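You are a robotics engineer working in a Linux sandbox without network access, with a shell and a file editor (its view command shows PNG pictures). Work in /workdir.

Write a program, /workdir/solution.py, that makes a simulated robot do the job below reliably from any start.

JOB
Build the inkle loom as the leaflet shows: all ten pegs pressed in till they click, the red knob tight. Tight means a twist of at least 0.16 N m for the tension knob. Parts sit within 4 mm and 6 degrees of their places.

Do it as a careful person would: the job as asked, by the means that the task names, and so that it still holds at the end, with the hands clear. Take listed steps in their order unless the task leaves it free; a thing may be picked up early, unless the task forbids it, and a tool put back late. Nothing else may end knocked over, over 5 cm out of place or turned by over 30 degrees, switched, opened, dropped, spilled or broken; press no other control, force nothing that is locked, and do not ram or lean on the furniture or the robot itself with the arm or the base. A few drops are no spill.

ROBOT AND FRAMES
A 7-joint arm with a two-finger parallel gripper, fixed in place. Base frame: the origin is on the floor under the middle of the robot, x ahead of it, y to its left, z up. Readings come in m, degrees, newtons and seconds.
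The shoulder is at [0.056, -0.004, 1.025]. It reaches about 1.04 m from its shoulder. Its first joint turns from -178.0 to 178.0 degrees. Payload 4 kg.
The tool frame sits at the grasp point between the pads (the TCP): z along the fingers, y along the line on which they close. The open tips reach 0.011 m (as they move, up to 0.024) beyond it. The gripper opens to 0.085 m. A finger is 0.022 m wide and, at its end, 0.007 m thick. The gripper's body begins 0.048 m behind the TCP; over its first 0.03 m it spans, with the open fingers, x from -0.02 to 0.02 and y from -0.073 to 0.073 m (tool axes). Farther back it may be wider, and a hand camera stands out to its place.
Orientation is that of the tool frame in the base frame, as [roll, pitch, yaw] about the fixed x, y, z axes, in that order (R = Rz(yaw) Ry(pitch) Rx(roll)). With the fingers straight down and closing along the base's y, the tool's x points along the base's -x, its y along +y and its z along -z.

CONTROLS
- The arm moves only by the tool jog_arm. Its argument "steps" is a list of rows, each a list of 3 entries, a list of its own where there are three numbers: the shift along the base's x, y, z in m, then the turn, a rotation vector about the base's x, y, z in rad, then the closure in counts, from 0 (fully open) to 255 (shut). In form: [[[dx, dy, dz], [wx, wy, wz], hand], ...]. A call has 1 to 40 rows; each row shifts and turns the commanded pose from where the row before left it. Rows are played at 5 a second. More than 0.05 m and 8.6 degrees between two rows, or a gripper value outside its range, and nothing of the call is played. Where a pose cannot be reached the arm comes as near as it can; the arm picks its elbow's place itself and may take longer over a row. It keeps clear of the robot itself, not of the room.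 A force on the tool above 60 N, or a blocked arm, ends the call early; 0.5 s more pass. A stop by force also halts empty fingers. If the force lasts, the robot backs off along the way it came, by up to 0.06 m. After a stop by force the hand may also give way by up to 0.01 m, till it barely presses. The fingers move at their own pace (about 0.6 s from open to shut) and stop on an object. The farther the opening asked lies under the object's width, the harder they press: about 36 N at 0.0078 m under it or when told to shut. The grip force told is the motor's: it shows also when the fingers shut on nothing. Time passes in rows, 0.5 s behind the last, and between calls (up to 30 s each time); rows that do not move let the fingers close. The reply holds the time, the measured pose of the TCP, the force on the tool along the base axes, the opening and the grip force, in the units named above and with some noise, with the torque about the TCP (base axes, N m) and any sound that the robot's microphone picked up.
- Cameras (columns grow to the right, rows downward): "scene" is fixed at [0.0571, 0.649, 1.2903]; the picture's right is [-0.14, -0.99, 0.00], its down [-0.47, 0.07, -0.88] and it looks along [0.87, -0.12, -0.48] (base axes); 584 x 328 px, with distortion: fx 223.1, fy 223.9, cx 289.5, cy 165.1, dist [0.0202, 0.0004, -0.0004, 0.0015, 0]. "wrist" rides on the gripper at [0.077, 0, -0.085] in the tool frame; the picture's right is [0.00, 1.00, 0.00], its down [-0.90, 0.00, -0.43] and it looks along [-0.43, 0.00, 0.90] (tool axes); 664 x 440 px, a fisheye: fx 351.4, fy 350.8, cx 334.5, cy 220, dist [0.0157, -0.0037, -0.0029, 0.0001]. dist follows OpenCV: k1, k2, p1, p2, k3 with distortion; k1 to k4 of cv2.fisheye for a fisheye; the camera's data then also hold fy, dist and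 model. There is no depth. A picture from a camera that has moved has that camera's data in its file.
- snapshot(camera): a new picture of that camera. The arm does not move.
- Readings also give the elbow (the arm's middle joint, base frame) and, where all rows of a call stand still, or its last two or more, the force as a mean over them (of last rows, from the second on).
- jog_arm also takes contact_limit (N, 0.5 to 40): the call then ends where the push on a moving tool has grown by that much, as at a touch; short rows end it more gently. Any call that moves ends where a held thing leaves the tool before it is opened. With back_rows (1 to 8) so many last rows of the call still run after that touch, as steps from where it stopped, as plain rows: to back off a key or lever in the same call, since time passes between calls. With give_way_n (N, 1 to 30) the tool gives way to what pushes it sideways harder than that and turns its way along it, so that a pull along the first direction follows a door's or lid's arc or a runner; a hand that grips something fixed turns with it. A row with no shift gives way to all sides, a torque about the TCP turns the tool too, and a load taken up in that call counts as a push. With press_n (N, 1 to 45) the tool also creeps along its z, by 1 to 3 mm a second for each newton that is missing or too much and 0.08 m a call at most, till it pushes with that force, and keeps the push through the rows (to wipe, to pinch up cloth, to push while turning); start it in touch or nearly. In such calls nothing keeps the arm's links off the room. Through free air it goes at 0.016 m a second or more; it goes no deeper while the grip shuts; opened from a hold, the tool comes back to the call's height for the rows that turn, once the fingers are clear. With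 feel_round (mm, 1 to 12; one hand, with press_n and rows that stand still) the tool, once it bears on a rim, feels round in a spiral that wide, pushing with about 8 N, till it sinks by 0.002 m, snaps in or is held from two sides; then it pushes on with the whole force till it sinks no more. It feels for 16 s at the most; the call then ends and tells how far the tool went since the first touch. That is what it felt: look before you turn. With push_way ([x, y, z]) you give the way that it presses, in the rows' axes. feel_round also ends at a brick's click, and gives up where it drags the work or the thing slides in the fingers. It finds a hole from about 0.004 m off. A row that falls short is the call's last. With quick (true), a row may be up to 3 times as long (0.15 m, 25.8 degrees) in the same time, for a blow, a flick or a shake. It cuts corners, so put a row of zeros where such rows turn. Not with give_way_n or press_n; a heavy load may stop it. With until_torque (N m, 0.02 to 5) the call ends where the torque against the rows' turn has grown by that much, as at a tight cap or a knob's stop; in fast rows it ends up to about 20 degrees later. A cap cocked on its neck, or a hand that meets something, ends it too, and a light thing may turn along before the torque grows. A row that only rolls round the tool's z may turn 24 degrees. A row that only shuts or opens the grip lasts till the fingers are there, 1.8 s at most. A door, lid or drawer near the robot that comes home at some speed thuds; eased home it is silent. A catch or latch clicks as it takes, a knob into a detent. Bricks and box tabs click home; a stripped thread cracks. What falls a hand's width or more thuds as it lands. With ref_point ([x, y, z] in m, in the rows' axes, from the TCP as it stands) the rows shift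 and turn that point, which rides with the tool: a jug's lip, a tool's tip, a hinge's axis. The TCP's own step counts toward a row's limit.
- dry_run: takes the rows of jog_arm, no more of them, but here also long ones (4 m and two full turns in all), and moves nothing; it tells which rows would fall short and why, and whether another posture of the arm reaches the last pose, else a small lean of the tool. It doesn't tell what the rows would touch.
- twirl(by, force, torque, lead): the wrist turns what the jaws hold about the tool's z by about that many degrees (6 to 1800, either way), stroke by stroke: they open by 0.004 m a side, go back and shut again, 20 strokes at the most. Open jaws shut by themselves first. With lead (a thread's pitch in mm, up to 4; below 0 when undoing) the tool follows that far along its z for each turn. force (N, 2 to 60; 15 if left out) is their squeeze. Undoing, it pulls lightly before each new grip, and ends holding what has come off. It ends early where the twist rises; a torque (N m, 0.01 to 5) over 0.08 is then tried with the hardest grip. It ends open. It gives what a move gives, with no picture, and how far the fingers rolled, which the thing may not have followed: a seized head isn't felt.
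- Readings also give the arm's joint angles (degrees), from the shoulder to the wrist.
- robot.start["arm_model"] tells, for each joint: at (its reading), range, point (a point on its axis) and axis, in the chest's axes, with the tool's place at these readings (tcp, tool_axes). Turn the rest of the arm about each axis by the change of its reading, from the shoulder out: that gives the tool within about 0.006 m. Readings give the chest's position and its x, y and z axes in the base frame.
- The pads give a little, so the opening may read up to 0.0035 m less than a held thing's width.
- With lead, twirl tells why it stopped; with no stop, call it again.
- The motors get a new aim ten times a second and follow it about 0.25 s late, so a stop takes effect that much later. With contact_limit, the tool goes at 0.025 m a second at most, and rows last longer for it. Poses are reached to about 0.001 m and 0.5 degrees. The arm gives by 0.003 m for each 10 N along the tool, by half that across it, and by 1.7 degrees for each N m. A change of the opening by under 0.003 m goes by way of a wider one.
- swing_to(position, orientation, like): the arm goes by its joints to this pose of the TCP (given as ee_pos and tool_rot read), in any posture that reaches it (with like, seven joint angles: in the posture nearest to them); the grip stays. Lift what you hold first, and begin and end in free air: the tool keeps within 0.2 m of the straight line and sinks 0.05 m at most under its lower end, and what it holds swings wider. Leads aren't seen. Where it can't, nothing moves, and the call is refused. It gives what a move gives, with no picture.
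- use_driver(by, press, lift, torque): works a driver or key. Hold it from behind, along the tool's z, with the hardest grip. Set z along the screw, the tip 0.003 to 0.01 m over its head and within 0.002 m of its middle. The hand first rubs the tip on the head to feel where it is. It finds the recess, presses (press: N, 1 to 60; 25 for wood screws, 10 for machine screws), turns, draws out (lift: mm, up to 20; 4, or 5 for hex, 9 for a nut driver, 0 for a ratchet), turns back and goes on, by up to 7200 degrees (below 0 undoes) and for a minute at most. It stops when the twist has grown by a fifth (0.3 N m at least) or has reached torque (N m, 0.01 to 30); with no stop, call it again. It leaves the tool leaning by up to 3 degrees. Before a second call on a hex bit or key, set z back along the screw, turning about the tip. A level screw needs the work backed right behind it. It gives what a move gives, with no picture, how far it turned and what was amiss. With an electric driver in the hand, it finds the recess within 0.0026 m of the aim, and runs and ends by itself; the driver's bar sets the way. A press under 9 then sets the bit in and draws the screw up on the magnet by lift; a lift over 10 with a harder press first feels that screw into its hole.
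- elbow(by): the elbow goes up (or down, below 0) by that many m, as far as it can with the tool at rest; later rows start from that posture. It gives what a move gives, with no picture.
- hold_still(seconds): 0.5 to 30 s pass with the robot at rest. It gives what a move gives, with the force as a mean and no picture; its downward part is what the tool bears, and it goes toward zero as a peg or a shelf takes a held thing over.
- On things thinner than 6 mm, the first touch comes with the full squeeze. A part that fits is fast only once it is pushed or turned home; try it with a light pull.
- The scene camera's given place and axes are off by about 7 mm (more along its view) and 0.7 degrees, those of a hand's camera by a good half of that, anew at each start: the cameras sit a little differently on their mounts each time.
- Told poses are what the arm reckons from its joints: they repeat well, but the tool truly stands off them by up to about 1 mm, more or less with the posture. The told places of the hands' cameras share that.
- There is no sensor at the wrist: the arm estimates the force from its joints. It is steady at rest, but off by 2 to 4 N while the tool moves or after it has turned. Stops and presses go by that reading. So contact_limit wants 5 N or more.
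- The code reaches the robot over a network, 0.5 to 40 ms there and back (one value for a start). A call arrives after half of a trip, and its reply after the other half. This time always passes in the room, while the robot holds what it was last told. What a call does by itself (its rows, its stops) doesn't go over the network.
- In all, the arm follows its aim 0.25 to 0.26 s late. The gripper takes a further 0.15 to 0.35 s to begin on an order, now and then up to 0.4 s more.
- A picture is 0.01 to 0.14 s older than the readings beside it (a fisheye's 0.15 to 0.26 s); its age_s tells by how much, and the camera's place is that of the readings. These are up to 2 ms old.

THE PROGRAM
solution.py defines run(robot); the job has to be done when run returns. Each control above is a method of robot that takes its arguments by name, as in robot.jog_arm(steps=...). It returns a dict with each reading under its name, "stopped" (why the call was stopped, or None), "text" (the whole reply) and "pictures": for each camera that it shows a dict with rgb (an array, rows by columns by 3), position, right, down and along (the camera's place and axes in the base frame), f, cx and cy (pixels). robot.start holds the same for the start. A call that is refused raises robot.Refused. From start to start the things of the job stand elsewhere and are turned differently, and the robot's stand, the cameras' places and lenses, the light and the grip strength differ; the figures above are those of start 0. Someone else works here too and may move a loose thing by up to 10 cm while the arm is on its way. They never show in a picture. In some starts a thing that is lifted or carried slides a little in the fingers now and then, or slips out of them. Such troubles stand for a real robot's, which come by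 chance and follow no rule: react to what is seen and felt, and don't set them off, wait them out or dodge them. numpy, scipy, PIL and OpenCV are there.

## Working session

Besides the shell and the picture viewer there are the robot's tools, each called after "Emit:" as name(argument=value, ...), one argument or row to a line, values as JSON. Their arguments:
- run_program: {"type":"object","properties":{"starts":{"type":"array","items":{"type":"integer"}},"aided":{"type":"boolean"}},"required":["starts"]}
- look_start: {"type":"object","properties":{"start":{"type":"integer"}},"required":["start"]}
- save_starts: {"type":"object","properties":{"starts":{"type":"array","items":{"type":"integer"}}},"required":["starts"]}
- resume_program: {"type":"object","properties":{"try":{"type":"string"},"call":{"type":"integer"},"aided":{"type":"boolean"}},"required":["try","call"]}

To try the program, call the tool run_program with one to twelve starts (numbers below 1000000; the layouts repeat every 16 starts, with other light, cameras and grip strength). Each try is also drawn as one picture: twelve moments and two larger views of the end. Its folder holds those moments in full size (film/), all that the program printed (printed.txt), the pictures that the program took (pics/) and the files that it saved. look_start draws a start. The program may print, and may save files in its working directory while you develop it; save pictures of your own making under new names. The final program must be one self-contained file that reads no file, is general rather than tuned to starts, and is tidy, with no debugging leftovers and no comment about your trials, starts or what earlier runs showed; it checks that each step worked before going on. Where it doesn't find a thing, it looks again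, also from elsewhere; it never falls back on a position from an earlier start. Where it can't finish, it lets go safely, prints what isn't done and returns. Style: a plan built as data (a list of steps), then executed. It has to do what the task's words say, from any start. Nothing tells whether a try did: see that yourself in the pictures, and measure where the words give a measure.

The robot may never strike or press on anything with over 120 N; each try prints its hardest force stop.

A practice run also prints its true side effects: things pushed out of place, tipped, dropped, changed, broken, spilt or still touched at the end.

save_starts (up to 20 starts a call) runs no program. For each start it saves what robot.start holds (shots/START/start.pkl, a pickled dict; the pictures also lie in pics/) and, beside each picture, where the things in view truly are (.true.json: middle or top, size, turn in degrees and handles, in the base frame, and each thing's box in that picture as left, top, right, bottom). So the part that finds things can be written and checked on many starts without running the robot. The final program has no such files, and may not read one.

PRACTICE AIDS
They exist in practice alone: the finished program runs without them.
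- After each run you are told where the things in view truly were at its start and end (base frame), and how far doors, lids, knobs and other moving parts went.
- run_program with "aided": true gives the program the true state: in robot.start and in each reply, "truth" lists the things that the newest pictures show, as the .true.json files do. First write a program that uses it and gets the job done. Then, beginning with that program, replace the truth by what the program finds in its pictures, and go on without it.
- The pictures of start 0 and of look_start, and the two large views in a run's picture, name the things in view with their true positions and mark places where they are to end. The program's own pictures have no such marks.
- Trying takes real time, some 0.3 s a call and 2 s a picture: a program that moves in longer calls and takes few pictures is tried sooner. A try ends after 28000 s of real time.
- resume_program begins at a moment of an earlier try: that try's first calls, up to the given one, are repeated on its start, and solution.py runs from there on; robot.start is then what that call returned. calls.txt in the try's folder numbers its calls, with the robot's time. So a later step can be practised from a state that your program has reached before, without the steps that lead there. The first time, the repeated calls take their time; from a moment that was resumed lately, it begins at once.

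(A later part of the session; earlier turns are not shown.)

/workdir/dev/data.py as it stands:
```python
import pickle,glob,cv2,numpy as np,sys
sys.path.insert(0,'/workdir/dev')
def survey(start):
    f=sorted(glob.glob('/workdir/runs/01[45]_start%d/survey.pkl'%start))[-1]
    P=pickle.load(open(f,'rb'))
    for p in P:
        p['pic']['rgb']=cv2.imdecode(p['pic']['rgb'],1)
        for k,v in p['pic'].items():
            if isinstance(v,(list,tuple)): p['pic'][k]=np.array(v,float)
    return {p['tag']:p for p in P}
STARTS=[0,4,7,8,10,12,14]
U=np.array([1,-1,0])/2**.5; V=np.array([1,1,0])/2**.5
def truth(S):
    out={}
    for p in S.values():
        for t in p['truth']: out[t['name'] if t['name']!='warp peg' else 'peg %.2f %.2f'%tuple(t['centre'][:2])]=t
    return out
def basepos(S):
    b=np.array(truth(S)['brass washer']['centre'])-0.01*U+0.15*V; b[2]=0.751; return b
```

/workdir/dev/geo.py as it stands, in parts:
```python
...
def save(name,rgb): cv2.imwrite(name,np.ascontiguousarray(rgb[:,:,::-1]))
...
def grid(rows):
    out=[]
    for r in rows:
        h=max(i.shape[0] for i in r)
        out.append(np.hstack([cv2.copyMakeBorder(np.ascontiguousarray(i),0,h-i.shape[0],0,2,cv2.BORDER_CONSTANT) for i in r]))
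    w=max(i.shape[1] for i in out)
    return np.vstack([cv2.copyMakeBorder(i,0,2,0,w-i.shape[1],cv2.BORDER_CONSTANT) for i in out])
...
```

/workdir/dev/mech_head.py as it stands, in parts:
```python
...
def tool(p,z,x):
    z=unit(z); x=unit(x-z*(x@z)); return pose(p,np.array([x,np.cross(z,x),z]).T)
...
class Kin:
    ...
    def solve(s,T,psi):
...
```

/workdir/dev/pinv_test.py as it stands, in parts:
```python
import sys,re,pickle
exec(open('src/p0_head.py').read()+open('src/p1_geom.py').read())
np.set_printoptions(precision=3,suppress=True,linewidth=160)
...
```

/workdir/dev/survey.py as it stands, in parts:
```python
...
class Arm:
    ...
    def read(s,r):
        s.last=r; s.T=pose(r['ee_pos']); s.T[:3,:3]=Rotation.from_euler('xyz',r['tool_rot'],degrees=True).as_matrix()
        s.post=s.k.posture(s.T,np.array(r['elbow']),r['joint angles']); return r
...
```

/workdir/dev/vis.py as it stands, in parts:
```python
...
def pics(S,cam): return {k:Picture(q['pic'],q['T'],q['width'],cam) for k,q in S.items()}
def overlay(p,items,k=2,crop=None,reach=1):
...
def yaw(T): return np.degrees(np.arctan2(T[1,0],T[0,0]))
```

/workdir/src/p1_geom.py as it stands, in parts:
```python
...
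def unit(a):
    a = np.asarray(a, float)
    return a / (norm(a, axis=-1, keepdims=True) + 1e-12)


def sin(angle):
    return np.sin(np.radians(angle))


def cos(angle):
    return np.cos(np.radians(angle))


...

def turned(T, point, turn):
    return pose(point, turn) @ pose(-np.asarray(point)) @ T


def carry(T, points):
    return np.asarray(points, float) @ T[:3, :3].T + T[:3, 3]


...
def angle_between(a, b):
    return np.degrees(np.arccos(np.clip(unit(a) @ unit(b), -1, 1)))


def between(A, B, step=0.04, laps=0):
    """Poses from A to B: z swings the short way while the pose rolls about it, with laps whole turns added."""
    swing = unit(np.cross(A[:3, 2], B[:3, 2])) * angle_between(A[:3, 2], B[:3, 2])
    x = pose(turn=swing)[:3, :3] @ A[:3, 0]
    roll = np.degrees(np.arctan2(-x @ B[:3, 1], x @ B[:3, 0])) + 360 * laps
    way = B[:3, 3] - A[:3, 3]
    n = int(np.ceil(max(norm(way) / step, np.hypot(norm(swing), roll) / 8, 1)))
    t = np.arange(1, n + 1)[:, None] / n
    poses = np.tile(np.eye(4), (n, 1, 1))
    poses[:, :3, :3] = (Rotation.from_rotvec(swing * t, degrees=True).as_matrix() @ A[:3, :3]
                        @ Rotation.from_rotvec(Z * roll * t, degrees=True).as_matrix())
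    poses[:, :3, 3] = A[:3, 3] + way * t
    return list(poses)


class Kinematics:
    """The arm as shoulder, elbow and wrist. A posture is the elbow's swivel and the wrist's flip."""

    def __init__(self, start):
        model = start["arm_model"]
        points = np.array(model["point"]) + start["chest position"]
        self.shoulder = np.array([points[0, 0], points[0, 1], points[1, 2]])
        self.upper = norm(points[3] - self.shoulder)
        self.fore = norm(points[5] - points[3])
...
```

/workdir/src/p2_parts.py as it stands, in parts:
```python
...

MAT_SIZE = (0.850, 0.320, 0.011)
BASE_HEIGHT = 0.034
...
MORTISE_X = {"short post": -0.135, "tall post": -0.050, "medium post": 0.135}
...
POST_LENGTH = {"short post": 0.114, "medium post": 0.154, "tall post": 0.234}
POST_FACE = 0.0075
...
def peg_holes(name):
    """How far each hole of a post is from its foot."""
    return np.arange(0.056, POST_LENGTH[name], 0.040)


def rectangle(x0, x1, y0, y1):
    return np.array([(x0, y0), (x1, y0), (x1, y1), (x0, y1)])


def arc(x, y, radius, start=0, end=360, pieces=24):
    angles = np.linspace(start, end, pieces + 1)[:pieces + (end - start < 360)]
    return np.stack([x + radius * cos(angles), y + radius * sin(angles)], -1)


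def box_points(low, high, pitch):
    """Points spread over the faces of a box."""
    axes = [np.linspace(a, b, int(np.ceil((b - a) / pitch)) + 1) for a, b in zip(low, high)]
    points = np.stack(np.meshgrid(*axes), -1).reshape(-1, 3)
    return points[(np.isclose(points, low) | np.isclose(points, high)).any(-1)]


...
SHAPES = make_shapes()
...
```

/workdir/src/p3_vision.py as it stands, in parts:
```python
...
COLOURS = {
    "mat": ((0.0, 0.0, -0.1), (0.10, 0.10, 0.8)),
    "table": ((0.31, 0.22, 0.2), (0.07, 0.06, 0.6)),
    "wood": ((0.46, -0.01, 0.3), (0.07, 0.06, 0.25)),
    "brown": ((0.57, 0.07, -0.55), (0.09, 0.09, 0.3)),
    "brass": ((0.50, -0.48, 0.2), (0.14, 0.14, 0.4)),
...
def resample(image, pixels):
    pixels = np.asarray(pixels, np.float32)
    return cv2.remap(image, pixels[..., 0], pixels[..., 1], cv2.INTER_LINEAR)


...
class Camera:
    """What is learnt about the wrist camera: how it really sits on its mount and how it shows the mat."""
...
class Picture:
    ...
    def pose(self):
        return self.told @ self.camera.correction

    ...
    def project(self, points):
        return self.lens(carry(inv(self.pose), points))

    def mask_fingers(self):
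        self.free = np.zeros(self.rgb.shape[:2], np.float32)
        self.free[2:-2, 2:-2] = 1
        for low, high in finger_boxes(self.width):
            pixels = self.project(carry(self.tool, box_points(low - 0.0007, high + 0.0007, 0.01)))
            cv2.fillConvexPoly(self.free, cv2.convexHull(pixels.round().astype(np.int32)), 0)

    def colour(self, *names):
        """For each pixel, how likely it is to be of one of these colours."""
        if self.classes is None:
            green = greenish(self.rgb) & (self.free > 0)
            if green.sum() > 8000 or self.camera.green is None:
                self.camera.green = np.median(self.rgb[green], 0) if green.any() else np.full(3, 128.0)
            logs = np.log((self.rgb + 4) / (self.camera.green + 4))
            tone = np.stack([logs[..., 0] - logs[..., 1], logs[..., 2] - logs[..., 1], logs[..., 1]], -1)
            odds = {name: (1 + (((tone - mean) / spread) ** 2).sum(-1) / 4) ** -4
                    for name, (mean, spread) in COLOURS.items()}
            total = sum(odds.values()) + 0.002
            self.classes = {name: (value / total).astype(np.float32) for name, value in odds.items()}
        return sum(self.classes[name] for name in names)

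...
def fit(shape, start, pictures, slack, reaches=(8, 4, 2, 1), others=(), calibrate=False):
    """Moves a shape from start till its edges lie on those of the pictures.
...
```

View /workdir/tmp/m.png

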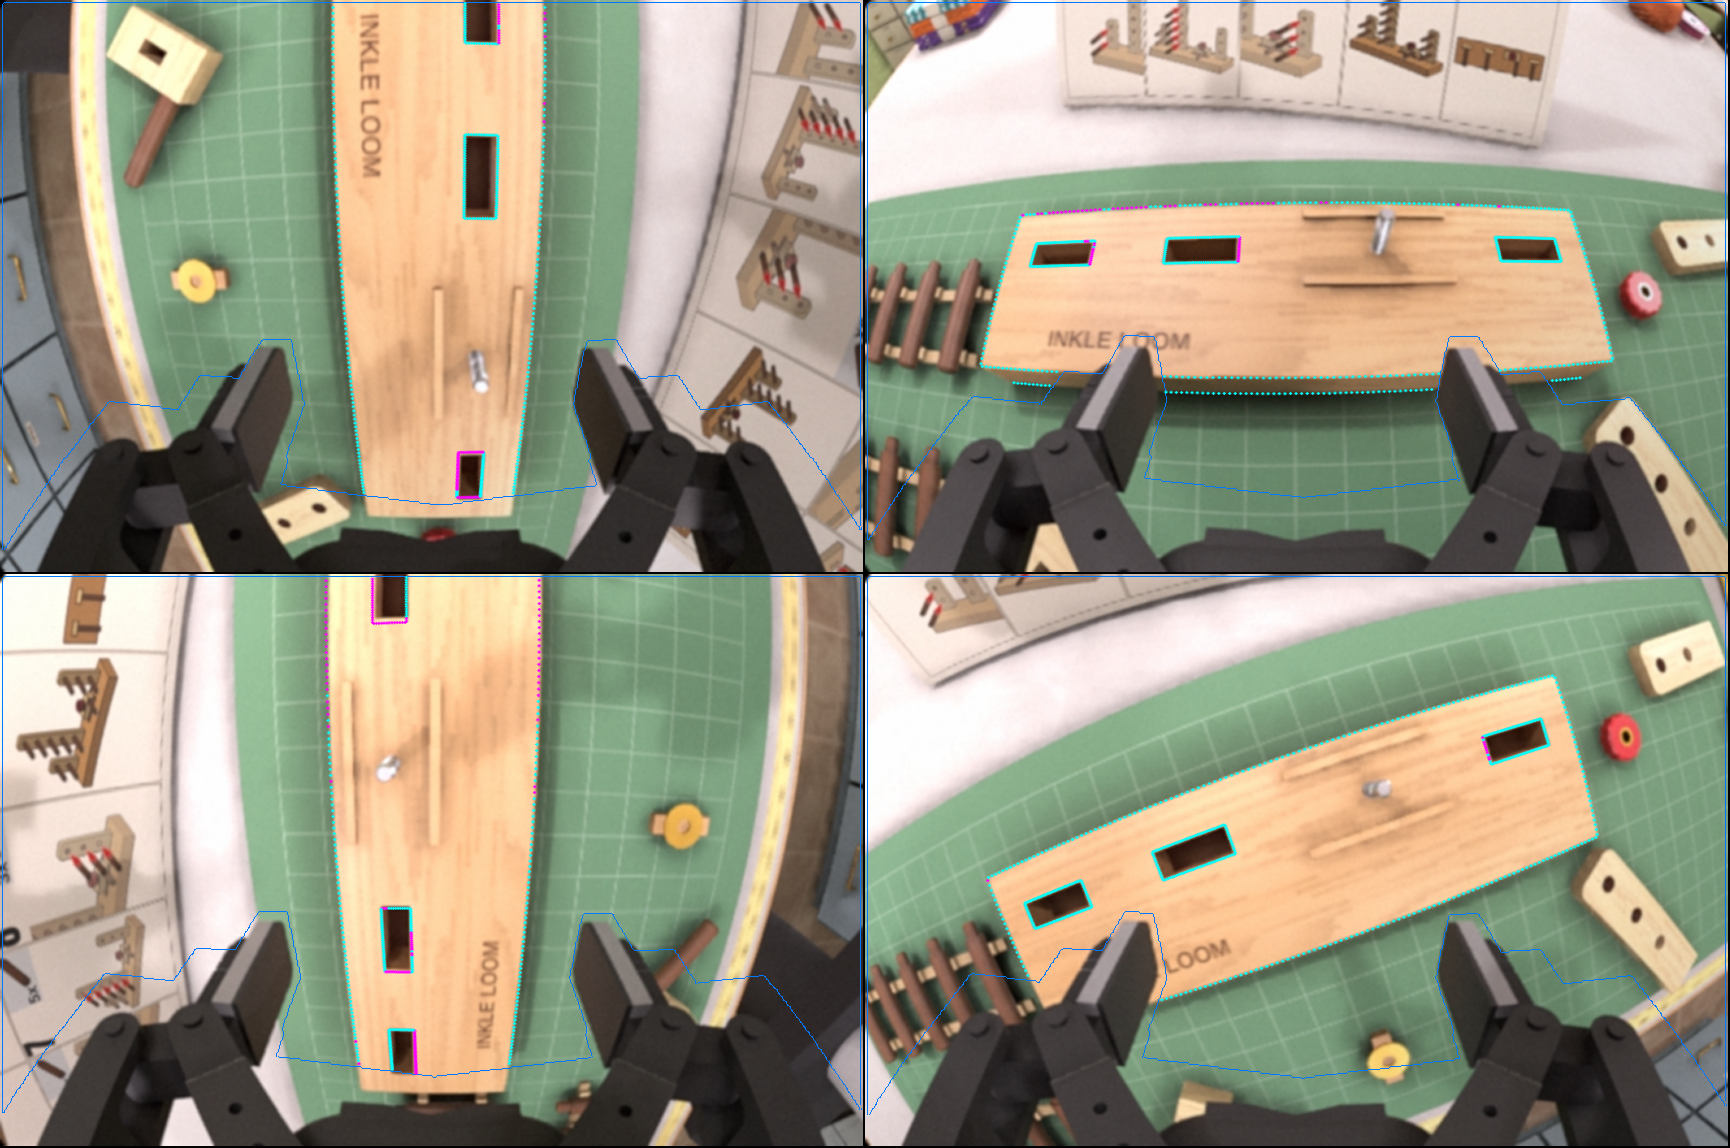

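```bash
cd /workdir; cat >> src/p3_vision.py <<'EOF'

def best_fit(shape, starts, pictures, slack, reaches=(14, 8, 4, 2, 1), others=()):
    return max((fit(shape, start, pictures, slack, reaches, others) for start in starts), key=lambda f: f.support)


def make_patterns():
    """How each part looks from above: the height of its top over its origin, and patches of colour with weights."""
    patterns = {
        "base": (0, [(rectangle(-0.175, 0.175, -0.05, 0.05), "wood", 0.8)]
                 + [(rectangle(x - 0.018, x + 0.018, 0.014, 0.026), "dark", 0.1) for x in MORTISE_X.values()]),
        "block": (0.011, [(rectangle(-0.033, 0.033, -0.017, 0.017), "wood", 0.6),
                          (rectangle(0.016, 0.028, -0.077, -0.020), "brown", 0.4),
                          (rectangle(-0.007, 0.007, -0.003, 0.003), "dark", 0.1)]),
        "washer": (0.001, [(arc(0, 0, 0.013), "brass", 1.2)]),
        "knob": (0.004, [(arc(0, 0, 0.015), "red", 1.3)]),
        "peg": (0.002, [(rectangle(-0.006, 0.006, -0.069, 0.009), "brown", 1.1)])}
    for name, length in POST_LENGTH.items():
        holes = [(arc(0, y, 0.004), "dark", 0.3 / len(peg_holes(name))) for y in peg_holes(name)]
        patterns[name] = (POST_FACE, [(rectangle(-0.02, 0.02, 0, length), "wood", 0.8)] + holes)
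    return patterns


PATTERNS = make_patterns()


def kernels(patches, middle, yaw, cell):
    """Filters, one for each colour, that answer to the patches and not to the same colour round about them."""
    half = int(max(norm(outline - middle, axis=-1).max() for outline, _, _ in patches) / cell) + 6
    filters = {}
    for outline, colour, weight in patches:
        corners = (outline - middle) @ [[cos(yaw), sin(yaw)], [-sin(yaw), cos(yaw)]] / cell + half
        patch = cv2.fillConvexPoly(np.zeros((2 * half + 1,) * 2, np.float32), (corners * 16).astype(np.int32), 1, 8, 4)
        answer = patch / patch.sum()
        if colour != "dark":
            rim = cv2.dilate(patch, np.ones((7, 7))) - cv2.dilate(patch, np.ones((3, 3)))
            answer -= rim / rim.sum()
        filters[colour] = filters.get(colour, 0) + answer * weight
    return filters


def spot(name, picture, height, others=(), count=3, around=None, span=0.45):
    """Likely poses of a part that lies flat with its origin at a height, as (score, pose), the best first."""
    top, patches = PATTERNS[name]
    cell = 0.004 if name == "base" else 0.0025
    eye = picture.pose[:3, 3]
    centre = eye[:2] if around is None else around[:2]
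    xs, ys = (np.arange(-span, span, cell) + at for at in centre)
    ground = np.stack(np.broadcast_arrays(xs[None], ys[:, None], height + top), -1)
    free = picture.free.copy()
    for other, place in others:
        for low, high in other.boxes:
            pixels = picture.project(carry(place, box_points(low, high, 0.02)))
            cv2.fillConvexPoly(free, cv2.convexHull(pixels.round().astype(np.int32)), 0)
    pixels = picture.project(ground)
    shown = resample(free, pixels) * (unit(eye - ground)[..., 2] > 0.45)
    maps = {colour: np.float32(shown * resample(picture.colour(*(("dark", "brown") if colour == "dark" else (colour,))), pixels))
            for _, colour, _ in patches}
    outline = patches[0][0]
    middle, length = outline.mean(0), np.ptp(outline, axis=0).max()
    yaws = [0] if name in ("washer", "knob") else np.arange(0, 180 if name == "peg" else 360, min(8, 1.2 / length))
    scores = np.array([sum(cv2.filter2D(maps[colour], -1, kernel, borderType=cv2.BORDER_CONSTANT)
                           for colour, kernel in kernels(patches, middle, yaw, cell).items()) for yaw in yaws])
    best, found = scores.max(0), []
    for _ in range(count):
        row, column = np.unravel_index(best.argmax(), best.shape)
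        T = pose((xs[column], ys[row], height), Z * yaws[scores[:, row, column].argmax()]) @ pose(np.r_[-middle, 0])
        found.append((best[row, column], T))
        cv2.circle(best, (int(column), int(row)), int(0.025 / cell), -1, -1)
    return found

EOF
cat > tmp/a.py <<'EOF'
exec(open('dev/vis.py').read())
import time
NAMES={'tall post':'tall post','medium post':'medium post','short post':'short post','block':'tension block','washer':'brass washer','knob':'tension knob'}
REST={'block':0.011,'washer':0.009,'knob':0.008}
out=[]
for s in STARTS:
    S=survey(s); cam=Camera(); P=pics(S,cam); b=basepos(S); TR=truth(S)
    t=time.time(); c=spot('base',P['mid'],0.785)
    views=[P[k] for k in ('mid','cal0','cal1','cal2','cal3')]
    f=fit(SHAPES['base'],c[0][1],views,(0.02,0.02,0.02,0.01,0.01,3),(14,8,4,2,1,1),calibrate=True)
    for v in P.values(): v.mask_fingers()
    m=fit(SHAPES['mat'],f.pose@pose((0,-0.055,-0.034)),[P[k] for k in ('left','mid','right')],(0.02,0.02,0.0001,0.01,0.01,3))
    print(s,'base',np.round([x[0] for x in c],2),round(f.support,2),'mat',(inv(f.pose)@m.pose)[:3,3]*1000,round(m.support,2),round(time.time()-t,1))
    others=[(SHAPES['base'],f.pose)]; row=[]
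    for n,tn in NAMES.items():
        t=time.time(); h=f.pose[2,3]-0.034+REST.get(n,0.0075)
        c=sorted(sum([spot(n,P[k],h,others) for k in ('left','mid','right')],[]),key=lambda x:-x[0])
        T=c[0][1]; second=max([x[0] for x in c if np.linalg.norm(x[1][:3,3]-T[:3,3])>0.06]+[0])
        starts=[T]
        if n=='knob': starts+=[T@pose(-0.005*Z,45*np.array([cos(a),sin(a),0])) for a in range(0,360,45)]
        if 'post' in n: starts+=[T@pose(turn=Y*a) for a in (-20,20)]
        views=[P[tn+' 0'],P[tn+' 1']]
        g=best_fit(SHAPES[n],starts,views,(0.02,0.02,0.02,15,15,10),others=others)
        mid=carry(g.pose,[0,POST_LENGTH[n]/2,0] if 'post' in n else [0,-0.03,0] if n=='block' else [0,0,0])
        tr=TR[tn]
        print('   ',n.ljust(12),'%.2f %.2f'%(c[0][0],second),'err',(mid-tr['centre'])*1000,'yaw %.1f'%((yaw(g.pose)-tr['yaw']+180)%360-180),'tilt %.1f/%d'%(angle_between(g.pose[:3,2],Z),tr['tilt']),'sup %.2f'%g.support,g.count,round(time.time()-t,1))
        others.append((SHAPES[n],g.pose)); row.append(overlay(views[0],[others[-1]],1 if 'post' in n else 2,(280,220)))
    c=spot('peg',P['pegs'],f.pose[2,3]-0.022,others,count=12); print('    pegs',np.round([x[0] for x in c],2))
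    out.append(row)
geo.save('tmp/m.png',geo.grid(out[:6]))
EOF
python tmp/a.py
```

```text
0 base [0.89 0.63 0.61] 0.84 mat [ -6.74 -45.78 -34.  ] 0.53 1.0
    tall post    0.80 0.62 err [ 2.77 -1.26  7.64] yaw 179.9 tilt 6.8/5 sup 0.61 1008 2.5
    medium post  0.90 0.72 err [1.4  0.34 1.17] yaw 0.1 tilt 2.3/0 sup 0.87 600 3.2
    short post   0.94 0.62 err [ 1.16  2.01 -4.96] yaw 0.4 tilt 5.5/0 sup 0.63 448 2.3
    block        0.45 0.36 err [-58.98  18.24   1.42] yaw 178.8 tilt 5.0/0 sup 0.54 556 4.4
    washer       1.11 0.66 err [0.16 2.15 1.02] yaw 45.0 tilt 1.9/0 sup 0.98 147 0.1
    knob         0.85 0.10 err [ 0.51  0.4  -6.66] yaw 46.7 tilt 46.1/46 sup 0.66 227 0.3
    pegs [0.94 0.93 0.93 0.92 0.91 0.91 0.91 0.89 0.63 0.58 0.57 0.57]
4 base [0.88 0.62 0.59] 0.91 mat [ -7.6  -45.39 -34.  ] 0.52 0.9
    tall post    0.85 0.71 err [0.37 0.18 0.65] yaw 0.4 tilt 1.2/0 sup 0.81 943 2.4
    medium post  0.87 0.67 err [0.14 0.7  0.29] yaw 0.6 tilt 0.9/0 sup 0.87 600 3.1
    short post   0.94 0.60 err [0.15 0.79 9.97] yaw 0.5 tilt 5.9/0 sup 0.70 453 2.4
    block        0.75 0.37 err [0.33 0.6  1.9 ] yaw 0.8 tilt 2.2/0 sup 0.92 643 4.3
    washer       1.08 0.66 err [ 1.14  0.26 -0.01] yaw 45.0 tilt 0.1/0 sup 0.97 149 0.1
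    knob         0.98 0.44 err [-0.45  3.84  2.78] yaw -87.0 tilt 28.7/0 sup 0.60 215 0.4
    pegs [0.91 0.91 0.91 0.91 0.89 0.89 0.88 0.85 0.58 0.56 0.56 0.55]
7 base [0.82 0.58 0.57] 0.94 mat [ -5.64 -45.18 -34.  ] 0.46 1.0
    tall post    0.45 0.40 err [ 0.04 -2.92  2.52] yaw -0.6 tilt 2.2/0 sup 0.68 851 2.6
    medium post  0.43 0.42 err [ 216.35 -361.62  -17.64] yaw -174.4 tilt 28.5/0 sup 0.46 196 3.1
    short post   0.47 0.46 err [ 52.45 -51.01  -6.94] yaw -0.1 tilt 1.4/0 sup 0.77 453 2.6
    block        0.49 0.37 err [ 0.99  0.7  -0.24] yaw -0.6 tilt 3.4/0 sup 0.83 593 4.4
    washer       1.08 0.68 err [ 0.57  1.14 -1.41] yaw 45.0 tilt 4.0/0 sup 0.97 151 0.1
    knob         0.76 0.39 err [ 0.94  2.21 -0.28] yaw -122.7 tilt 54.8/51 sup 0.63 228 0.3
    pegs [0.95 0.95 0.91 0.91 0.91 0.91 0.89 0.89 0.59 0.59 0.59 0.58]
8 base [0.78 0.61 0.52] 0.87 mat [ -5.48 -46.02 -34.  ] 0.64 1.0
    tall post    0.50 0.48 err [-192.68  102.78    0.42] yaw -167.3 tilt 0.0/8 sup 0.00 0 2.4
    medium post  0.67 0.61 err [ 198.8  -102.91   -4.58] yaw 165.2 tilt 5.3/0 sup 0.86 158 3.2
    short post   0.61 0.45 err [-0.16  2.78  1.26] yaw 0.6 tilt 0.9/0 sup 0.86 506 2.6
    block        0.75 0.36 err [-1.73  0.27  2.37] yaw 0.4 tilt 1.1/0 sup 0.64 595 4.6
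    washer       1.10 0.66 err [-1.25  0.46  0.42] yaw 44.9 tilt 6.0/0 sup 0.92 149 0.1
    knob         0.96 0.34 err [-0.97  0.72 -3.73] yaw 171.1 tilt 5.3/0 sup 0.78 217 0.8
    pegs [0.96 0.96 0.91 0.9  0.9  0.88 0.87 0.87 0.71 0.6  0.59 0.58]
10 base [0.88 0.63 0.6 ] 0.86 mat [ -2.73 -44.78 -34.  ] 0.31 1.2
    tall post    0.82 0.66 err [-2.19  0.11  0.08] yaw -0.3 tilt 2.7/4 sup 0.82 943 2.9
    medium post  0.84 0.67 err [-3.88  3.56  5.61] yaw 1.0 tilt 5.8/0 sup 0.63 600 3.2
    short post   0.92 0.58 err [-1.94  0.3  -5.66] yaw 0.3 tilt 1.1/0 sup 0.75 504 2.4
    block        0.67 0.37 err [-2.71 -1.06  7.26] yaw 0.5 tilt 5.7/0 sup 0.69 645 4.4
    washer       1.10 0.93 err [-1.18  1.9  -2.02] yaw 45.0 tilt 0.4/0 sup 0.97 150 0.1
    knob         0.88 0.45 err [-1.36  0.36 -1.17] yaw -122.5 tilt 47.0/43 sup 0.65 226 0.4
    pegs [0.92 0.91 0.91 0.91 0.9  0.89 0.88 0.86 0.61 0.57 0.57 0.57]
12 base [0.91 0.65 0.62] 0.84 mat [  2.14 -45.87 -34.  ] 0.38 1.1
    tall post    0.94 0.76 err [ 0.04 -2.93  4.21] yaw 0.4 tilt 2.4/0 sup 0.81 1006 2.5
    medium post  0.70 0.70 err [82.77 69.   -3.23] yaw 165.8 tilt 0.6/20 sup 0.62 676 3.2
    short post   0.68 0.61 err [-54.71 -93.93   1.48] yaw 14.2 tilt 18.8/0 sup 0.77 376 2.4
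    block        0.92 0.40 err [1.81 0.8  2.82] yaw 0.4 tilt 2.3/0 sup 0.84 634 4.2
    washer       1.11 0.68 err [ 0.42 -0.36 -0.57] yaw 45.0 tilt 3.1/0 sup 0.96 149 0.1
    knob         1.01 0.43 err [ 0.4  -0.4  -0.45] yaw -38.1 tilt 6.2/0 sup 0.83 216 0.3
    pegs [0.98 0.95 0.93 0.9  0.9  0.9  0.88 0.88 0.6  0.59 0.58 0.58]
14 base [0.9  0.63 0.63] 0.61 mat [ -1.94 -45.94 -34.  ] 0.38 0.9
    tall post    0.91 0.72 err [ 1.32  1.8  -0.54] yaw 0.6 tilt 0.7/0 sup 0.97 865 2.5
    medium post  0.71 0.69 err [108.83  80.37   0.71] yaw -84.5 tilt 3.2/0 sup 0.60 618 3.1
    short post   0.73 0.56 err [-105.18 -110.14   -2.77] yaw 81.5 tilt 3.4/0 sup 0.66 276 2.4
    block        0.91 0.40 err [0.46 2.82 6.02] yaw 0.4 tilt 2.7/0 sup 0.61 593 4.2
    washer       1.12 0.93 err [2.14 0.78 1.27] yaw 45.0 tilt 3.1/0 sup 0.86 151 0.1
    knob         1.03 0.46 err [ 2.19  1.   -3.11] yaw 161.0 tilt 3.6/0 sup 0.75 221 0.3
    pegs [0.96 0.94 0.91 0.91 0.89 0.89 0.87 0.87 0.82 0.77 0.7  0.58]
```

```bash
cd /workdir; cat > tmp/a.py <<'EOF'
exec(open('dev/vis.py').read())
out=[]
PAL={'mat':(0,160,0),'table':(255,255,255),'wood':(255,170,90),'brown':(120,50,20),'brass':(255,255,0),'red':(255,0,0),'dark':(0,0,200)}
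for s,tag in ((7,'right'),(8,'right'),(0,'mid')):
    S=survey(s); cam=Camera(); p=pics(S,cam)[tag]
    c=sum(p.colour(k)[...,None]*np.array(v) for k,v in PAL.items())
    out.append([cv2.resize(x.clip(0,255).astype(np.uint8),None,fx=0.8,fy=0.8,interpolation=cv2.INTER_AREA) for x in (p.rgb,c)])
    t=truth(S)['tall post']; a=np.radians(t['yaw']); x,y=p.project(np.array(t['centre'])-np.array([-np.sin(a),np.cos(a),0])*0.09).astype(int); print(s,cam.green,p.rgb[y,x])
geo.save('tmp/m.png',geo.grid([[o[0] for o in out],[o[1] for o in out]]))
EOF
python tmp/a.py
```

```text
7 [136.25 165.85 123.32] [254.63 227.   172.83]
8 [128.41 162.93 129.95] [254.89 239.19 203.14]
0 [ 82.95 110.77  88.08] [174.78 147.07 117.25]
```

```bash
cd /workdir; cat > tmp/a.py <<'EOF'
exec(open('dev/vis.py').read())
import json
for s in range(16):
    T={}
    for c in ('wrist','scene'):
        for t in json.load(open('shots/%d/pics/000_%s.true.json'%(s,c)))['things']: T[t['name']]=t
    st=pickle.load(open('shots/%d/start.pkl'%s,'rb')); K=Kinematics(st)
    b=np.array(T['brass washer']['centre'])-0.01*U+0.15*V
    D=lambda p,z:np.linalg.norm(np.r_[p[:2],z+K.hand]-K.shoulder)
    o=[]
    for n in ('tension block','tension knob','short post','medium post','tall post'):
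        if n in T:
            c=np.array(T[n]['centre']); d=c-b; o.append('%s(%4d,%4d,%4d,t%d D%.2f)'%(n.split()[0 if 'post' in n else 1][:3],d@U*1000,d@V*1000,(T[n]['yaw']+45+180)%360-180,T[n]['tilt'],D(c,0.775)))
    print(s,'%.2f %.3f'%(b@U,b@V),'stud %.3f'%D(b+0.046*U+0.02*V,0.84),*o,round(K.shoulder[2],3))
print(K.upper+K.fore)
EOF
python tmp/a.py
```

```text
0 0.35 0.645 stud 0.727 blo(-129,-201, 121,t0 D0.44) kno( 157,-224, -12,t46 D0.60) sho( 239,-153,  13,t0 D0.71) med( 311, -97,   0,t0 D0.80) tal( 454, -86, -53,t5 D0.92) 1.025
1 0.25 0.595 stud 0.638 blo( -28,-226,  65,t0 D0.38) kno(  97,-199,  71,t0 D0.47) sho( 240,-117,   0,t0 D0.63) med( 312, -97,   0,t0 D0.69) tal( 413,-124,  22,t0 D0.76) 1.025
2 0.35 0.595 stud 0.684 blo( -84,-156,  90,t0 D0.46) kno(   7,-210,-109,t0 D0.47) sho( 161,-210, -95,t0 D0.58) med( 249,-137, -94,t0 D0.70) tal( 413, -29, -11,t0 D0.89) 1.025
3 0.35 0.545 stud 0.643 blo(-138,-168,  14,t0 D0.38) kno( 132,-145, -80,t0 D0.57) sho( 179,-226, -79,t17 D0.56) med( 311, -98,   0,t0 D0.74) tal( 390, -21,  -9,t0 D0.85) 1.025
4 0.30 0.645 stud 0.704 blo( -96,-195, -15,t0 D0.44) kno(-192,-235, 135,t0 D0.38) sho( 231, -71, 165,t0 D0.72) med( 312, -97,   0,t0 D0.76) tal( 384, -58,   0,t0 D0.84) 1.025
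5 0.25 0.645 stud 0.684 blo( -86,-160,  78,t0 D0.46) kno(  96,-235,  37,t0 D0.48) sho( 182,-176, 159,t0 D0.58) med( 311, -97,   0,t0 D0.73) tal( 432,-108, 144,t7 D0.81) 1.025
6 0.35 0.646 stud 0.727 blo(  89,-183,  -5,t0 D0.58) kno( 159, -94, 151,t0 D0.69) sho( 257,-103, -90,t0 D0.76) med( 271,  46, 110,t0 D0.87) tal( 437,-118,  36,t7 D0.89) 1.025
7 0.25 0.645 stud 0.684 blo(-105,-164, 118,t0 D0.45) kno(  51,-224, 155,t51 D0.46) sho( 239,-118,   0,t0 D0.66) med( 311, -98,   0,t0 D0.73) tal( 384, -58,   0,t0 D0.81) 1.025
8 0.30 0.545 stud 0.616 blo(-105,-176,  54,t0 D0.36) kno( 234,   0,-126,t0 D0.71) sho( 335,  45,  95,t0 D0.81) med( 223,-138,  35,t0 D0.61) tal( 450,-109,-159,t8 D0.81) 1.025
9 0.25 0.695 stud 0.730 blo( -83,-195,-128,t0 D0.48) kno( 268,  26,  73,t0 D0.83) sho( 187,-154,-136,t0 D0.64) med( 312, -97,   0,t0 D0.76) tal( 384, -58,   0,t0 D0.84) 1.025
10 0.25 0.745 stud 0.775 blo( -99,-149,   0,t0 D0.57) kno(-187,-224, 157,t43 D0.48) sho( 279, -43, 150,t0 D0.82) med(  78,-174,   4,t0 D0.60) tal( 484, -54,-118,t4 D0.95) 1.025
11 0.25 0.695 stud 0.730 blo(-161,-159,-175,t0 D0.50) kno( 121,-236,-133,t0 D0.53) sho( 197,-163, -24,t0 D0.64) med( 312, -97,   0,t0 D0.76) tal( 384, -58,   0,t0 D0.84) 1.025
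12 0.20 0.695 stud 0.714 blo( -67,-128, 164,t0 D0.53) kno( 224,  61,  83,t0 D0.81) sho( 183,-114, -97,t0 D0.64) med( 189,-222, -83,t20 D0.56) tal( 350,  17, -43,t0 D0.84) 1.025
13 0.30 0.645 stud 0.704 blo(-140,-212,  72,t0 D0.41) kno( 166,-101,  73,t0 D0.66) sho( 239,-118,   0,t0 D0.70) med( 312, -97,   0,t0 D0.76) tal( 384, -58,   0,t0 D0.84) 1.025
14 0.40 0.595 stud 0.712 blo( -73,-125, -83,t0 D0.52) kno( -23,-204,-116,t0 D0.49) sho( 222, -11,  12,t0 D0.80) med( 204,-163,  96,t0 D0.69) tal( 410,  17,   1,t0 D0.96) 1.025
15 0.35 0.646 stud 0.727 blo(-104,-224,  34,t0 D0.43) kno(-108,-137, -90,t0 D0.51) sho(  63,-152,  -4,t0 D0.59) med( 256,-207,  99,t0 D0.69) tal( 351, -74, -59,t0 D0.85) 1.025
0.7351849349036834
```

```bash
cd /workdir; python - <<'EOF'
s=open('src/p1_geom.py').read()
s=s[:s.index('class Kinematics:')]
s=s.replace('''def turned(T''','''def backed(T, distance):
    """The pose drawn back along its own z."""
    return T @ pose(-Z * distance)


def turned(T''')
s=s.replace('''def between(A, B''','''def tilt_of(T):
    return angle_between(T[:3, 2], Z)


def between(A, B''')
s+='''def through(*poses, step=0.04):
    return [T for A, B in zip(poses, poses[1:]) for T in between(A, B, step)]


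class Kinematics:
    """Tells where the joints go, so that moves can be chosen that keep off their limits."""

    SWIVELS = np.array([0, 20, -20, 40, -40, 60, -60])

    def __init__(self, start):
        model = start["arm_model"]
        self.points = np.array(model["point"]) + start["chest position"]
        self.axes, self.at, self.limits = unit(model["axis"]), np.array(model["at"]), np.array(model["range"])
        self.tool = pose(np.add(model["tcp"], start["chest position"]))
        self.tool[:3, :3] = np.transpose(model["tool_axes"])
        self.shoulder = np.r_[self.points[0, :2], self.points[1, 2]]
        self.upper, self.fore, self.hand = norm(
            np.diff([self.shoulder, self.points[3], self.points[5], self.tool[:3, 3]], axis=0), axis=-1)

    def forward(self, joints):
        """The tool's poses and Jacobians for rows of joint angles."""
        chain, points, axes = np.tile(np.eye(4), (len(joints), 1, 1)), [], []
        turns = Rotation.from_rotvec(((joints - self.at)[..., None] * self.axes).reshape(-1, 3), degrees=True)
        links = np.tile(np.eye(4), (len(joints), 7, 1, 1))
        links[..., :3, :3] = turns.as_matrix().reshape(-1, 7, 3, 3)
        links[..., :3, 3] = self.points - (links[..., :3, :3] @ self.points[..., None])[..., 0]
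        for i in range(7):
            points.append(chain[:, :3, :3] @ self.points[i] + chain[:, :3, 3])
            axes.append(chain[:, :3, :3] @ self.axes[i])
            chain = chain @ links[:, i]
        tools, points, axes = chain @ self.tool, np.stack(points, 1), np.stack(axes, 1)
        return tools, np.concatenate([np.cross(axes, tools[:, None, :3, 3] - points), axes], -1).transpose(0, 2, 1)

    def postures(self, T):
        """Joint angles that give a pose, for several swivels of the elbow and both flips of the wrist."""
        swivel = self.SWIVELS[:, None]
        wrist = T[:3, 3] - self.hand * T[:3, 2] - self.shoulder
        line, span = unit(wrist), np.clip(norm(wrist), 0.15, self.upper + self.fore - 1e-5)
        foot = (self.upper ** 2 - self.fore ** 2 + span ** 2) / (2 * span)
        side = unit(np.cross(Z, line))
        out = cos(swivel) * np.cross(line, side) + sin(swivel) * side
        elbow = foot * line + np.sqrt(self.upper ** 2 - foot ** 2) * out
        upper, fore = unit(elbow), unit(span * line - elbow)
        hinge, level = unit(np.cross(upper, fore)), unit(np.cross(Z, upper))
        M = np.stack([np.cross(hinge, fore), hinge, fore], -2) @ (T[:3, :3] * [-1, -1, 1])
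        joints = np.degrees(np.stack([
            np.arctan2(upper[:, 1], upper[:, 0]), np.arccos(upper[:, 2]),
            np.arctan2((hinge * np.cross(level, upper)).sum(-1), (hinge * level).sum(-1)),
            np.arccos((upper * fore).sum(-1)), -np.arctan2(M[:, 1, 2], M[:, 0, 2]),
            np.arccos(np.clip(M[:, 2, 2], -1, 1)), -np.arctan2(M[:, 2, 1], -M[:, 2, 0])], -1))
        flipped = joints * [1, 1, 1, 1, 1, -1, 1] + [0, 0, 0, 0, 180, 0, 180]
        return (np.vstack([joints, flipped]) + 180) % 360 - 180

    def margin(self, joints):
        """The degrees that joint angles keep from their limits, from a stretched arm and from a low elbow."""
        room = np.minimum(joints - self.limits[:, 0], self.limits[:, 1] - joints).min(-1)
        return np.minimum(room, np.minimum(joints[..., 3] - 14, 105 - np.abs(joints[..., 1])))

    def ease(self, T):
        return self.margin(self.postures(T)).max()

    def follow(self, joints, path):
        """The margins along a path, as pose by posture, when the joints move as little as they can."""
        joints, margins = np.array(joints, float, ndmin=2), []
        for T in path:
            before = joints.copy()
            for share in (0.5, 1):
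                tools, J = self.forward(joints)
                turn = np.cross(tools[:, :3, :3], T[:3, :3], axis=-2).sum(-1) / 2
                error = np.c_[T[:3, 3] - tools[:, :3, 3], turn][..., None] * share
                Jt = J.transpose(0, 2, 1)
                joints += np.degrees(Jt @ np.linalg.solve(J @ Jt + 1e-5 * np.eye(6), error))[..., 0]
            margins.append(np.minimum(self.margin(joints), 2 * (32 - np.abs(joints - before).max(-1))))
        return np.minimum.accumulate(margins)

'''
open('src/p1_geom.py','w').write(s)

s=open('src/p3_vision.py').read()
s=s.replace('''            odds = {name: (1 + (((tone - mean) / spread) ** 2).sum(-1) / 4) ** -4
                    for name, (mean, spread) in COLOURS.items()}
''','''            odds, burnt = {}, self.rgb[..., 0] > 249
            for name, (mean, spread) in COLOURS.items():
                off = (tone - mean) / spread
                off[..., 0] = np.where(burnt & (off[..., 0] < 0), off[..., 0] / 4, off[..., 0])
                odds[name] = (1 + (off ** 2).sum(-1) / 4) ** -4
            odds["mat"] *= ~burnt
''')
s=s[:s.index('def make_patterns():')]
s+='''def make_patterns():
    """How each part looks from above: the height of its top over its origin, and patches of colour with weights."""
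    patterns = {
        "base": (0, [(rectangle(-0.175, 0.175, -0.05, 0.05), "wood", 0.8)]
                 + [(rectangle(x - 0.018, x + 0.018, 0.014, 0.026), "hole", 0.1) for x in MORTISE_X.values()]),
        "block": (0.011, [(rectangle(-0.033, 0.033, -0.017, 0.017), "wood", 0.6),
                          (rectangle(0.017, 0.027, -0.075, -0.022), "brown", 0.4),
                          (rectangle(-0.007, 0.007, -0.003, 0.003), "hole", 0.1)]),
        "washer": (0.001, [(arc(0, 0, 0.013), "brass", 1.1)]),
        "knob": (0.004, [(arc(0, 0, 0.015), "red", 1.2)]),
        "peg": (0.002, [(rectangle(-0.006, 0.006, -0.069, 0.009), "brown", 1.1)])}
    for name, length in POST_LENGTH.items():
        holes = [(arc(0, y, 0.004), "hole", 0.1) for y in peg_holes(name)[-2:]]
        holes += [(arc(0, 0.056, 0.004), "hole", 0.1), (arc(0, 0.017, 0.005), "hole", -0.2)]
        patterns[name] = (POST_FACE, [(rectangle(-0.02, 0.02, 0, length), "wood", 0.8)] + holes)
    return patterns


PATTERNS = make_patterns()


def kernels(patches, middle, yaw, cell):
    """Filters, one for each colour, that answer to the patches and not to the same colour round about them."""
    half = int(max(norm(outline - middle, axis=-1).max() for outline, _, _ in patches) / cell) + 6
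    filters = {}
    for outline, colour, weight in patches:
        corners = (outline - middle) @ [[cos(yaw), sin(yaw)], [-sin(yaw), cos(yaw)]] / cell + half
        patch = cv2.fillConvexPoly(np.zeros((2 * half + 1,) * 2, np.float32), (corners * 16).astype(np.int32), 1, 8, 4)
        answer = patch / patch.sum()
        if colour != "hole":
            rim = cv2.dilate(patch, np.ones((7, 7))) - cv2.dilate(patch, np.ones((3, 3)))
            answer -= rim / rim.sum()
        filters[colour] = filters.get(colour, 0) + answer * weight
    return filters


def plan_view(pictures, ground, colours, others):
    """Maps of colours over points on a level, merged from the pictures that show them best, without known things."""
    maps, total = dict.fromkeys(colours, 0), 1e-3
    for picture in pictures:
        free = picture.free.copy()
        for other, place in others:
            for low, high in other.boxes:
                outline = picture.project(carry(place, box_points(low, high, 0.02)))
                cv2.fillConvexPoly(free, cv2.convexHull(outline.round().astype(np.int32)), 0)
        pixels, sight = picture.project(ground), picture.pose[:3, 3] - ground
        weight = resample(free, pixels) * np.maximum(unit(sight)[..., 2] - 0.4, 0) ** 4 / (sight ** 2).sum(-1)
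        for colour in colours:
            maps[colour] += weight * resample(picture.colour(colour), pixels)
        total += weight
    return {colour: np.float32(maps[colour] / total) for colour in colours}


def spot(name, pictures, around, span, others=(), count=3):
    """Likely poses of a part that lies flat round about a point and at its height, as (score, pose), best first."""
    top, patches = PATTERNS[name]
    cell = 0.004 if name == "base" else 0.0025
    xs, ys = (np.arange(-span, span, cell) + at for at in around[:2])
    ground = np.stack(np.broadcast_arrays(xs[None], ys[:, None], around[2] + top), -1)
    maps = plan_view(pictures, ground, {colour for _, colour, _ in patches}, others)
    outline = patches[0][0]
    middle, length = outline.mean(0), np.ptp(outline, axis=0).max()
    yaws = [0] if name in ("washer", "knob") else np.arange(0, 180 if name == "peg" else 360, min(8, 1.2 / length))
    scores = np.array([sum(cv2.filter2D(maps[colour], -1, kernel, borderType=cv2.BORDER_CONSTANT)
                           for colour, kernel in kernels(patches, middle, yaw, cell).items()) for yaw in yaws])
    best, found = scores.max(0), []
    for _ in range(count):
        row, column = np.unravel_index(best.argmax(), best.shape)
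        T = pose((xs[column], ys[row], around[2]), Z * yaws[scores[:, row, column].argmax()])
        found.append((best[row, column], T @ pose(np.r_[-middle, 0])))
        cv2.circle(best, (int(column), int(row)), int(0.025 / cell), -1, -1)
    return found

'''
s=s.replace('''    def colour(self, *names):
        """For each pixel, how likely it is to be of one of these colours."""''','''    def colour(self, name):
        """For each pixel, how likely it is to be of a colour."""''')
s=s.replace('''        return sum(self.classes[name] for name in names)''','''            self.classes["hole"] = self.classes["dark"] + self.classes["brown"]
        return self.classes[name]''')
open('src/p3_vision.py','w').write(s)
s=open('src/p2_parts.py').read()
s=s.replace('MAT_SIZE = (0.850, 0.320, 0.011)','MAT_SIZE = (0.840, 0.320, 0.011)')
open('src/p2_parts.py','w').write(s)
EOF
cat > tmp/a.py <<'EOF'
exec(open('dev/vis.py').read())
import time
NAMES={'tall post':'tall post','medium post':'medium post','short post':'short post','block':'tension block','washer':'brass washer','knob':'tension knob'}
REST={'block':0.011,'washer':0.009,'knob':0.008}
for s in STARTS:
    S=survey(s); cam=Camera(); P=pics(S,cam); b=basepos(S); TR=truth(S)
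    c=[spot('base',[P['mid']],np.r_[b[:2],z],0.4)[0] for z in (0.72,0.75,0.78,0.81,0.84)]
    views=[P[k] for k in ('mid','cal0','cal1','cal2','cal3')]
    f=fit(SHAPES['base'],c[2][1],views,(0.02,0.02,0.02,0.01,0.01,3),(14,8,4,2,1,1),calibrate=True)
    for v in P.values(): v.mask_fingers()
    views+=[P['left'],P['right'],P['medium post 0'],P['tension block 0']]
    m=fit(SHAPES['mat'],f.pose@pose((0,-0.05,-0.034)),[P[k] for k in ('left','mid','right')],(0.02,0.02,0.0001,0.01,0.01,3))
    print(s,'base',np.round([x[0] for x in c],2),'mat',(inv(f.pose)@m.pose)[:3,3]*1000,round(m.support,2),end=' | ')
    others=[(SHAPES['base'],f.pose)]; t=time.time()
    for n,tn in NAMES.items():
        c=spot(n,views,m.pose[:3,3]+Z*REST.get(n,0.0075),0.6,others); T=c[0][1]; tr=TR[tn]
        mid=carry(T,[0,POST_LENGTH[n]/2,0] if 'post' in n else [0,-0.03,0] if n=='block' else [0,0,0])
        print(n[:3],'%.2f/%.2f'%(c[0][0],max(x[0] for x in c if norm(x[1][:3,3]-T[:3,3])>0.05 or x is c[-1])),'%d %d'%(norm(mid-tr['centre'])*1000,(yaw(T)-tr['yaw']+180)%360-180 if n not in ('washer','knob') else 0),end=' | ')
        others.append((SHAPES[n],T))
    c=spot('peg',views,m.pose[:3,3]+Z*0.012,0.6,others,count=11); print('pegs',np.round([x[0] for x in c[-2:]],2),round(time.time()-t,1))
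EOF
python tmp/a.py
```

```text
0 base [0.58 0.77 0.9  0.75 0.58] mat [-11.76 -45.77 -34.  ] 0.53 | tal 0.69/0.58 5 4 | med 0.87/0.68 2 -3 | sho 0.92/0.61 2 0 | blo 0.82/0.38 2 -4 | was 0.95/0.55 2 0 | kno 0.74/0.15 8 0 | pegs [0.88 0.59] 8.4
4 base [0.66 0.81 0.91 0.71 0.56] mat [  9.68 -45.44 -34.  ] 0.52 | tal 0.80/0.67 2 2 | med 0.86/0.64 2 -3 | sho 0.88/0.56 1 0 | blo 0.87/0.40 2 4 | was 0.96/0.61 1 0 | kno 0.67/0.39 12 0 | pegs [0.86 0.6 ] 8.4
7 base [0.62 0.77 0.88 0.72 0.55] mat [-10.61 -44.95 -34.  ] 0.48 | tal 0.71/0.59 4 -2 | med 0.76/0.55 4 -3 | sho 0.76/0.49 4 -3 | blo 0.79/0.37 4 -1 | was 0.94/0.58 3 0 | kno 0.74/0.34 3 0 | pegs [0.87 0.58] 7.8
8 base [0.69 0.86 0.84 0.67 0.54] mat [-10.49 -45.98 -34.  ] 0.65 | tal 0.61/0.50 8 -2 | med 0.84/0.60 2 0 | sho 0.81/0.54 3 -2 | blo 0.81/0.41 2 -1 | was 0.97/0.56 3 0 | kno 0.86/0.30 3 0 | pegs [0.85 0.6 ] 8.0
10 base [0.62 0.79 0.9  0.73 0.55] mat [-12.77 -44.83 -34.  ] 0.29 | tal 0.72/0.56 10 -2 | med 0.77/0.63 2 0 | sho 0.87/0.56 2 -1 | blo 0.83/0.38 1 4 | was 0.86/0.66 2 0 | kno 0.77/0.37 6 0 | pegs [0.89 0.58] 7.6
12 base [0.59 0.78 0.91 0.76 0.59] mat [ 14.72 -45.91 -34.  ] 0.42 | tal 0.86/0.67 3 0 | med 0.81/0.63 4 1 | sho 0.88/0.57 0 -2 | blo 0.91/0.38 1 1 | was 0.95/0.60 0 0 | kno 0.82/0.40 0 0 | pegs [0.92 0.59] 7.7
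14 base [0.56 0.77 0.9  0.72 0.66] mat [ -5.4  -45.95 -34.  ] 0.28 | tal 0.78/0.61 4 1 | med 0.89/0.66 1 3 | sho 0.89/0.57 1 1 | blo 0.90/0.40 3 0 | was 0.89/0.64 4 0 | kno 0.89/0.36 2 0 | pegs [0.79 0.58] 7.6
```

```bash
cd /workdir; cat > tmp/a.py <<'EOF'
exec(open('dev/vis.py').read())
for s in STARTS:
    S=survey(s); cam=Camera(); P=pics(S,cam); b=basepos(S)
    f=fit(SHAPES['base'],pose(b+Z*0.034,Z*-45),[P[k] for k in ('mid','cal0','cal1','cal2','cal3')],(0.02,0.02,0.02,0.01,0.01,3),(14,8,4,2,1,1),calibrate=True)
    o=[]
    # scan each border: where green ends
    for tag,a,d in (('left',(-0.40,0.05),(-1,0)),('right',(0.39,0.08),(1,0)),('right',(0.39,-0.19),(1,0)),('cal1',(0.0,0.09),(0,1)),('left',(-0.3,0.09),(0,1)),('left',(-0.3,-0.19),(0,-1)),('mid',(0.04,-0.19),(0,-1))):
        t=np.arange(0,0.06,0.0005); X_=carry(f.pose,np.c_[a[0]+t*d[0],a[1]+t*d[1],t*0-0.034]); g=resample(P[tag].colour('mat'),P[tag].project(X_)[None])[0]
        i=np.argmax(g<0.4); o.append((a[0]+t[i]*d[0] if d[0] else a[1]+t[i]*d[1])*1000)
    print(s,np.array(o))
EOF
python tmp/a.py
```

```text
0 [-400.   390.   394.    90.   113.5 -217.  -190. ]
4 [-400.   390.   418.5   90.   117.5 -213.5 -190. ]
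7 [-400.   390.   414.    90.   115.5 -217.  -190. ]
8 [-400.   390.   416.5   90.   114.5 -216.5 -190. ]
10 [-400.   390.   416.5   90.   120.5 -211.  -190. ]
12 [-400.   390.   412.5   90.   115.  -214.5 -190. ]
14 [-400.   390.   422.5   90.   118.  -212.  -190. ]
```

```bash
cd /workdir; cat > tmp/a.py <<'EOF'
exec(open('dev/vis.py').read())
for s in STARTS:
    S=survey(s); cam=Camera(); P=pics(S,cam); b=basepos(S)
    f=fit(SHAPES['base'],pose(b+Z*0.034,Z*-45),[P[k] for k in ('mid','cal0','cal1','cal2','cal3')],(0.02,0.02,0.02,0.01,0.01,3),(14,8,4,2,1,1),calibrate=True)
    o=[]
    for tag,a,d in (('left',(-0.47,0.05),(1,0)),('pegs',(-0.47,-0.07),(1,0)),('right',(0.47,0.08),(-1,0)),('right',(0.47,-0.15),(-1,0)),('cal3',(0.0,0.13),(0,-1)),('left',(-0.3,0.14),(0,-1)),('left',(-0.3,-0.23),(0,1)),('mid',(0.04,-0.23),(0,1))):
        t=np.arange(0,0.08,0.0005); X_=carry(f.pose,np.c_[a[0]+t*d[0],a[1]+t*d[1],t*0-0.034]); g=resample(P[tag].colour('mat'),P[tag].project(X_)[None])[0]
        i=np.argmax(g>0.5); o.append((a[0]+t[i]*d[0] if d[0] else a[1]+t[i]*d[1])*1000)
    print(s,np.array(o))
EOF
python tmp/a.py
```

```text
0 [-470.  -470.   470.   428.5  130.   112.5 -216.5 -230. ]
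4 [-470. -470.  470.  416.  130.  117. -213. -230.]
7 [-470.  -470.   470.   470.   130.   114.5 -216.5 -230. ]
8 [-470.  -470.   470.   415.   130.   114.  -215.5 -230. ]
10 [-470.  -470.   470.   418.5  130.   120.  -210.5 -230. ]
12 [-470.  -470.   470.   414.5  130.   114.5 -214.  -230. ]
14 [-470.  -470.   420.5  427.5  130.   117.5 -211.5 -230. ]
```

```bash
cd /workdir; cat > tmp/a.py <<'EOF'
exec(open('dev/vis.py').read())
out=[]
PAL={'mat':(0,160,0),'table':(255,255,255),'wood':(255,170,90),'brown':(120,50,20),'brass':(255,255,0),'red':(255,0,0),'dark':(0,0,200)}
for s,tag in ((7,'left'),(8,'right'),(0,'left')):
    S=survey(s); cam=Camera(); P=pics(S,cam); p=P[tag]; b=basepos(S)
    f=fit(SHAPES['base'],pose(b+Z*0.034,Z*-45),[P[k] for k in ('mid','cal0','cal1','cal2','cal3')],(0.02,0.02,0.02,0.01,0.01,3),(14,8,4,2,1,1),calibrate=True)
    c=sum(p.colour(k)[...,None]*np.array(v) for k,v in PAL.items())
    out.append([cv2.resize(x.clip(0,255).astype(np.uint8),None,fx=0.8,fy=0.8,interpolation=cv2.INTER_AREA) for x in (overlay(p,[(SHAPES['mat'],f.pose@pose((0,-0.05,-0.034)))],1),c)])
geo.save('tmp/m.png',geo.grid([[o[0] for o in out],[o[1] for o in out]]))
EOF
python tmp/a.py
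```

```text
(no output)
```

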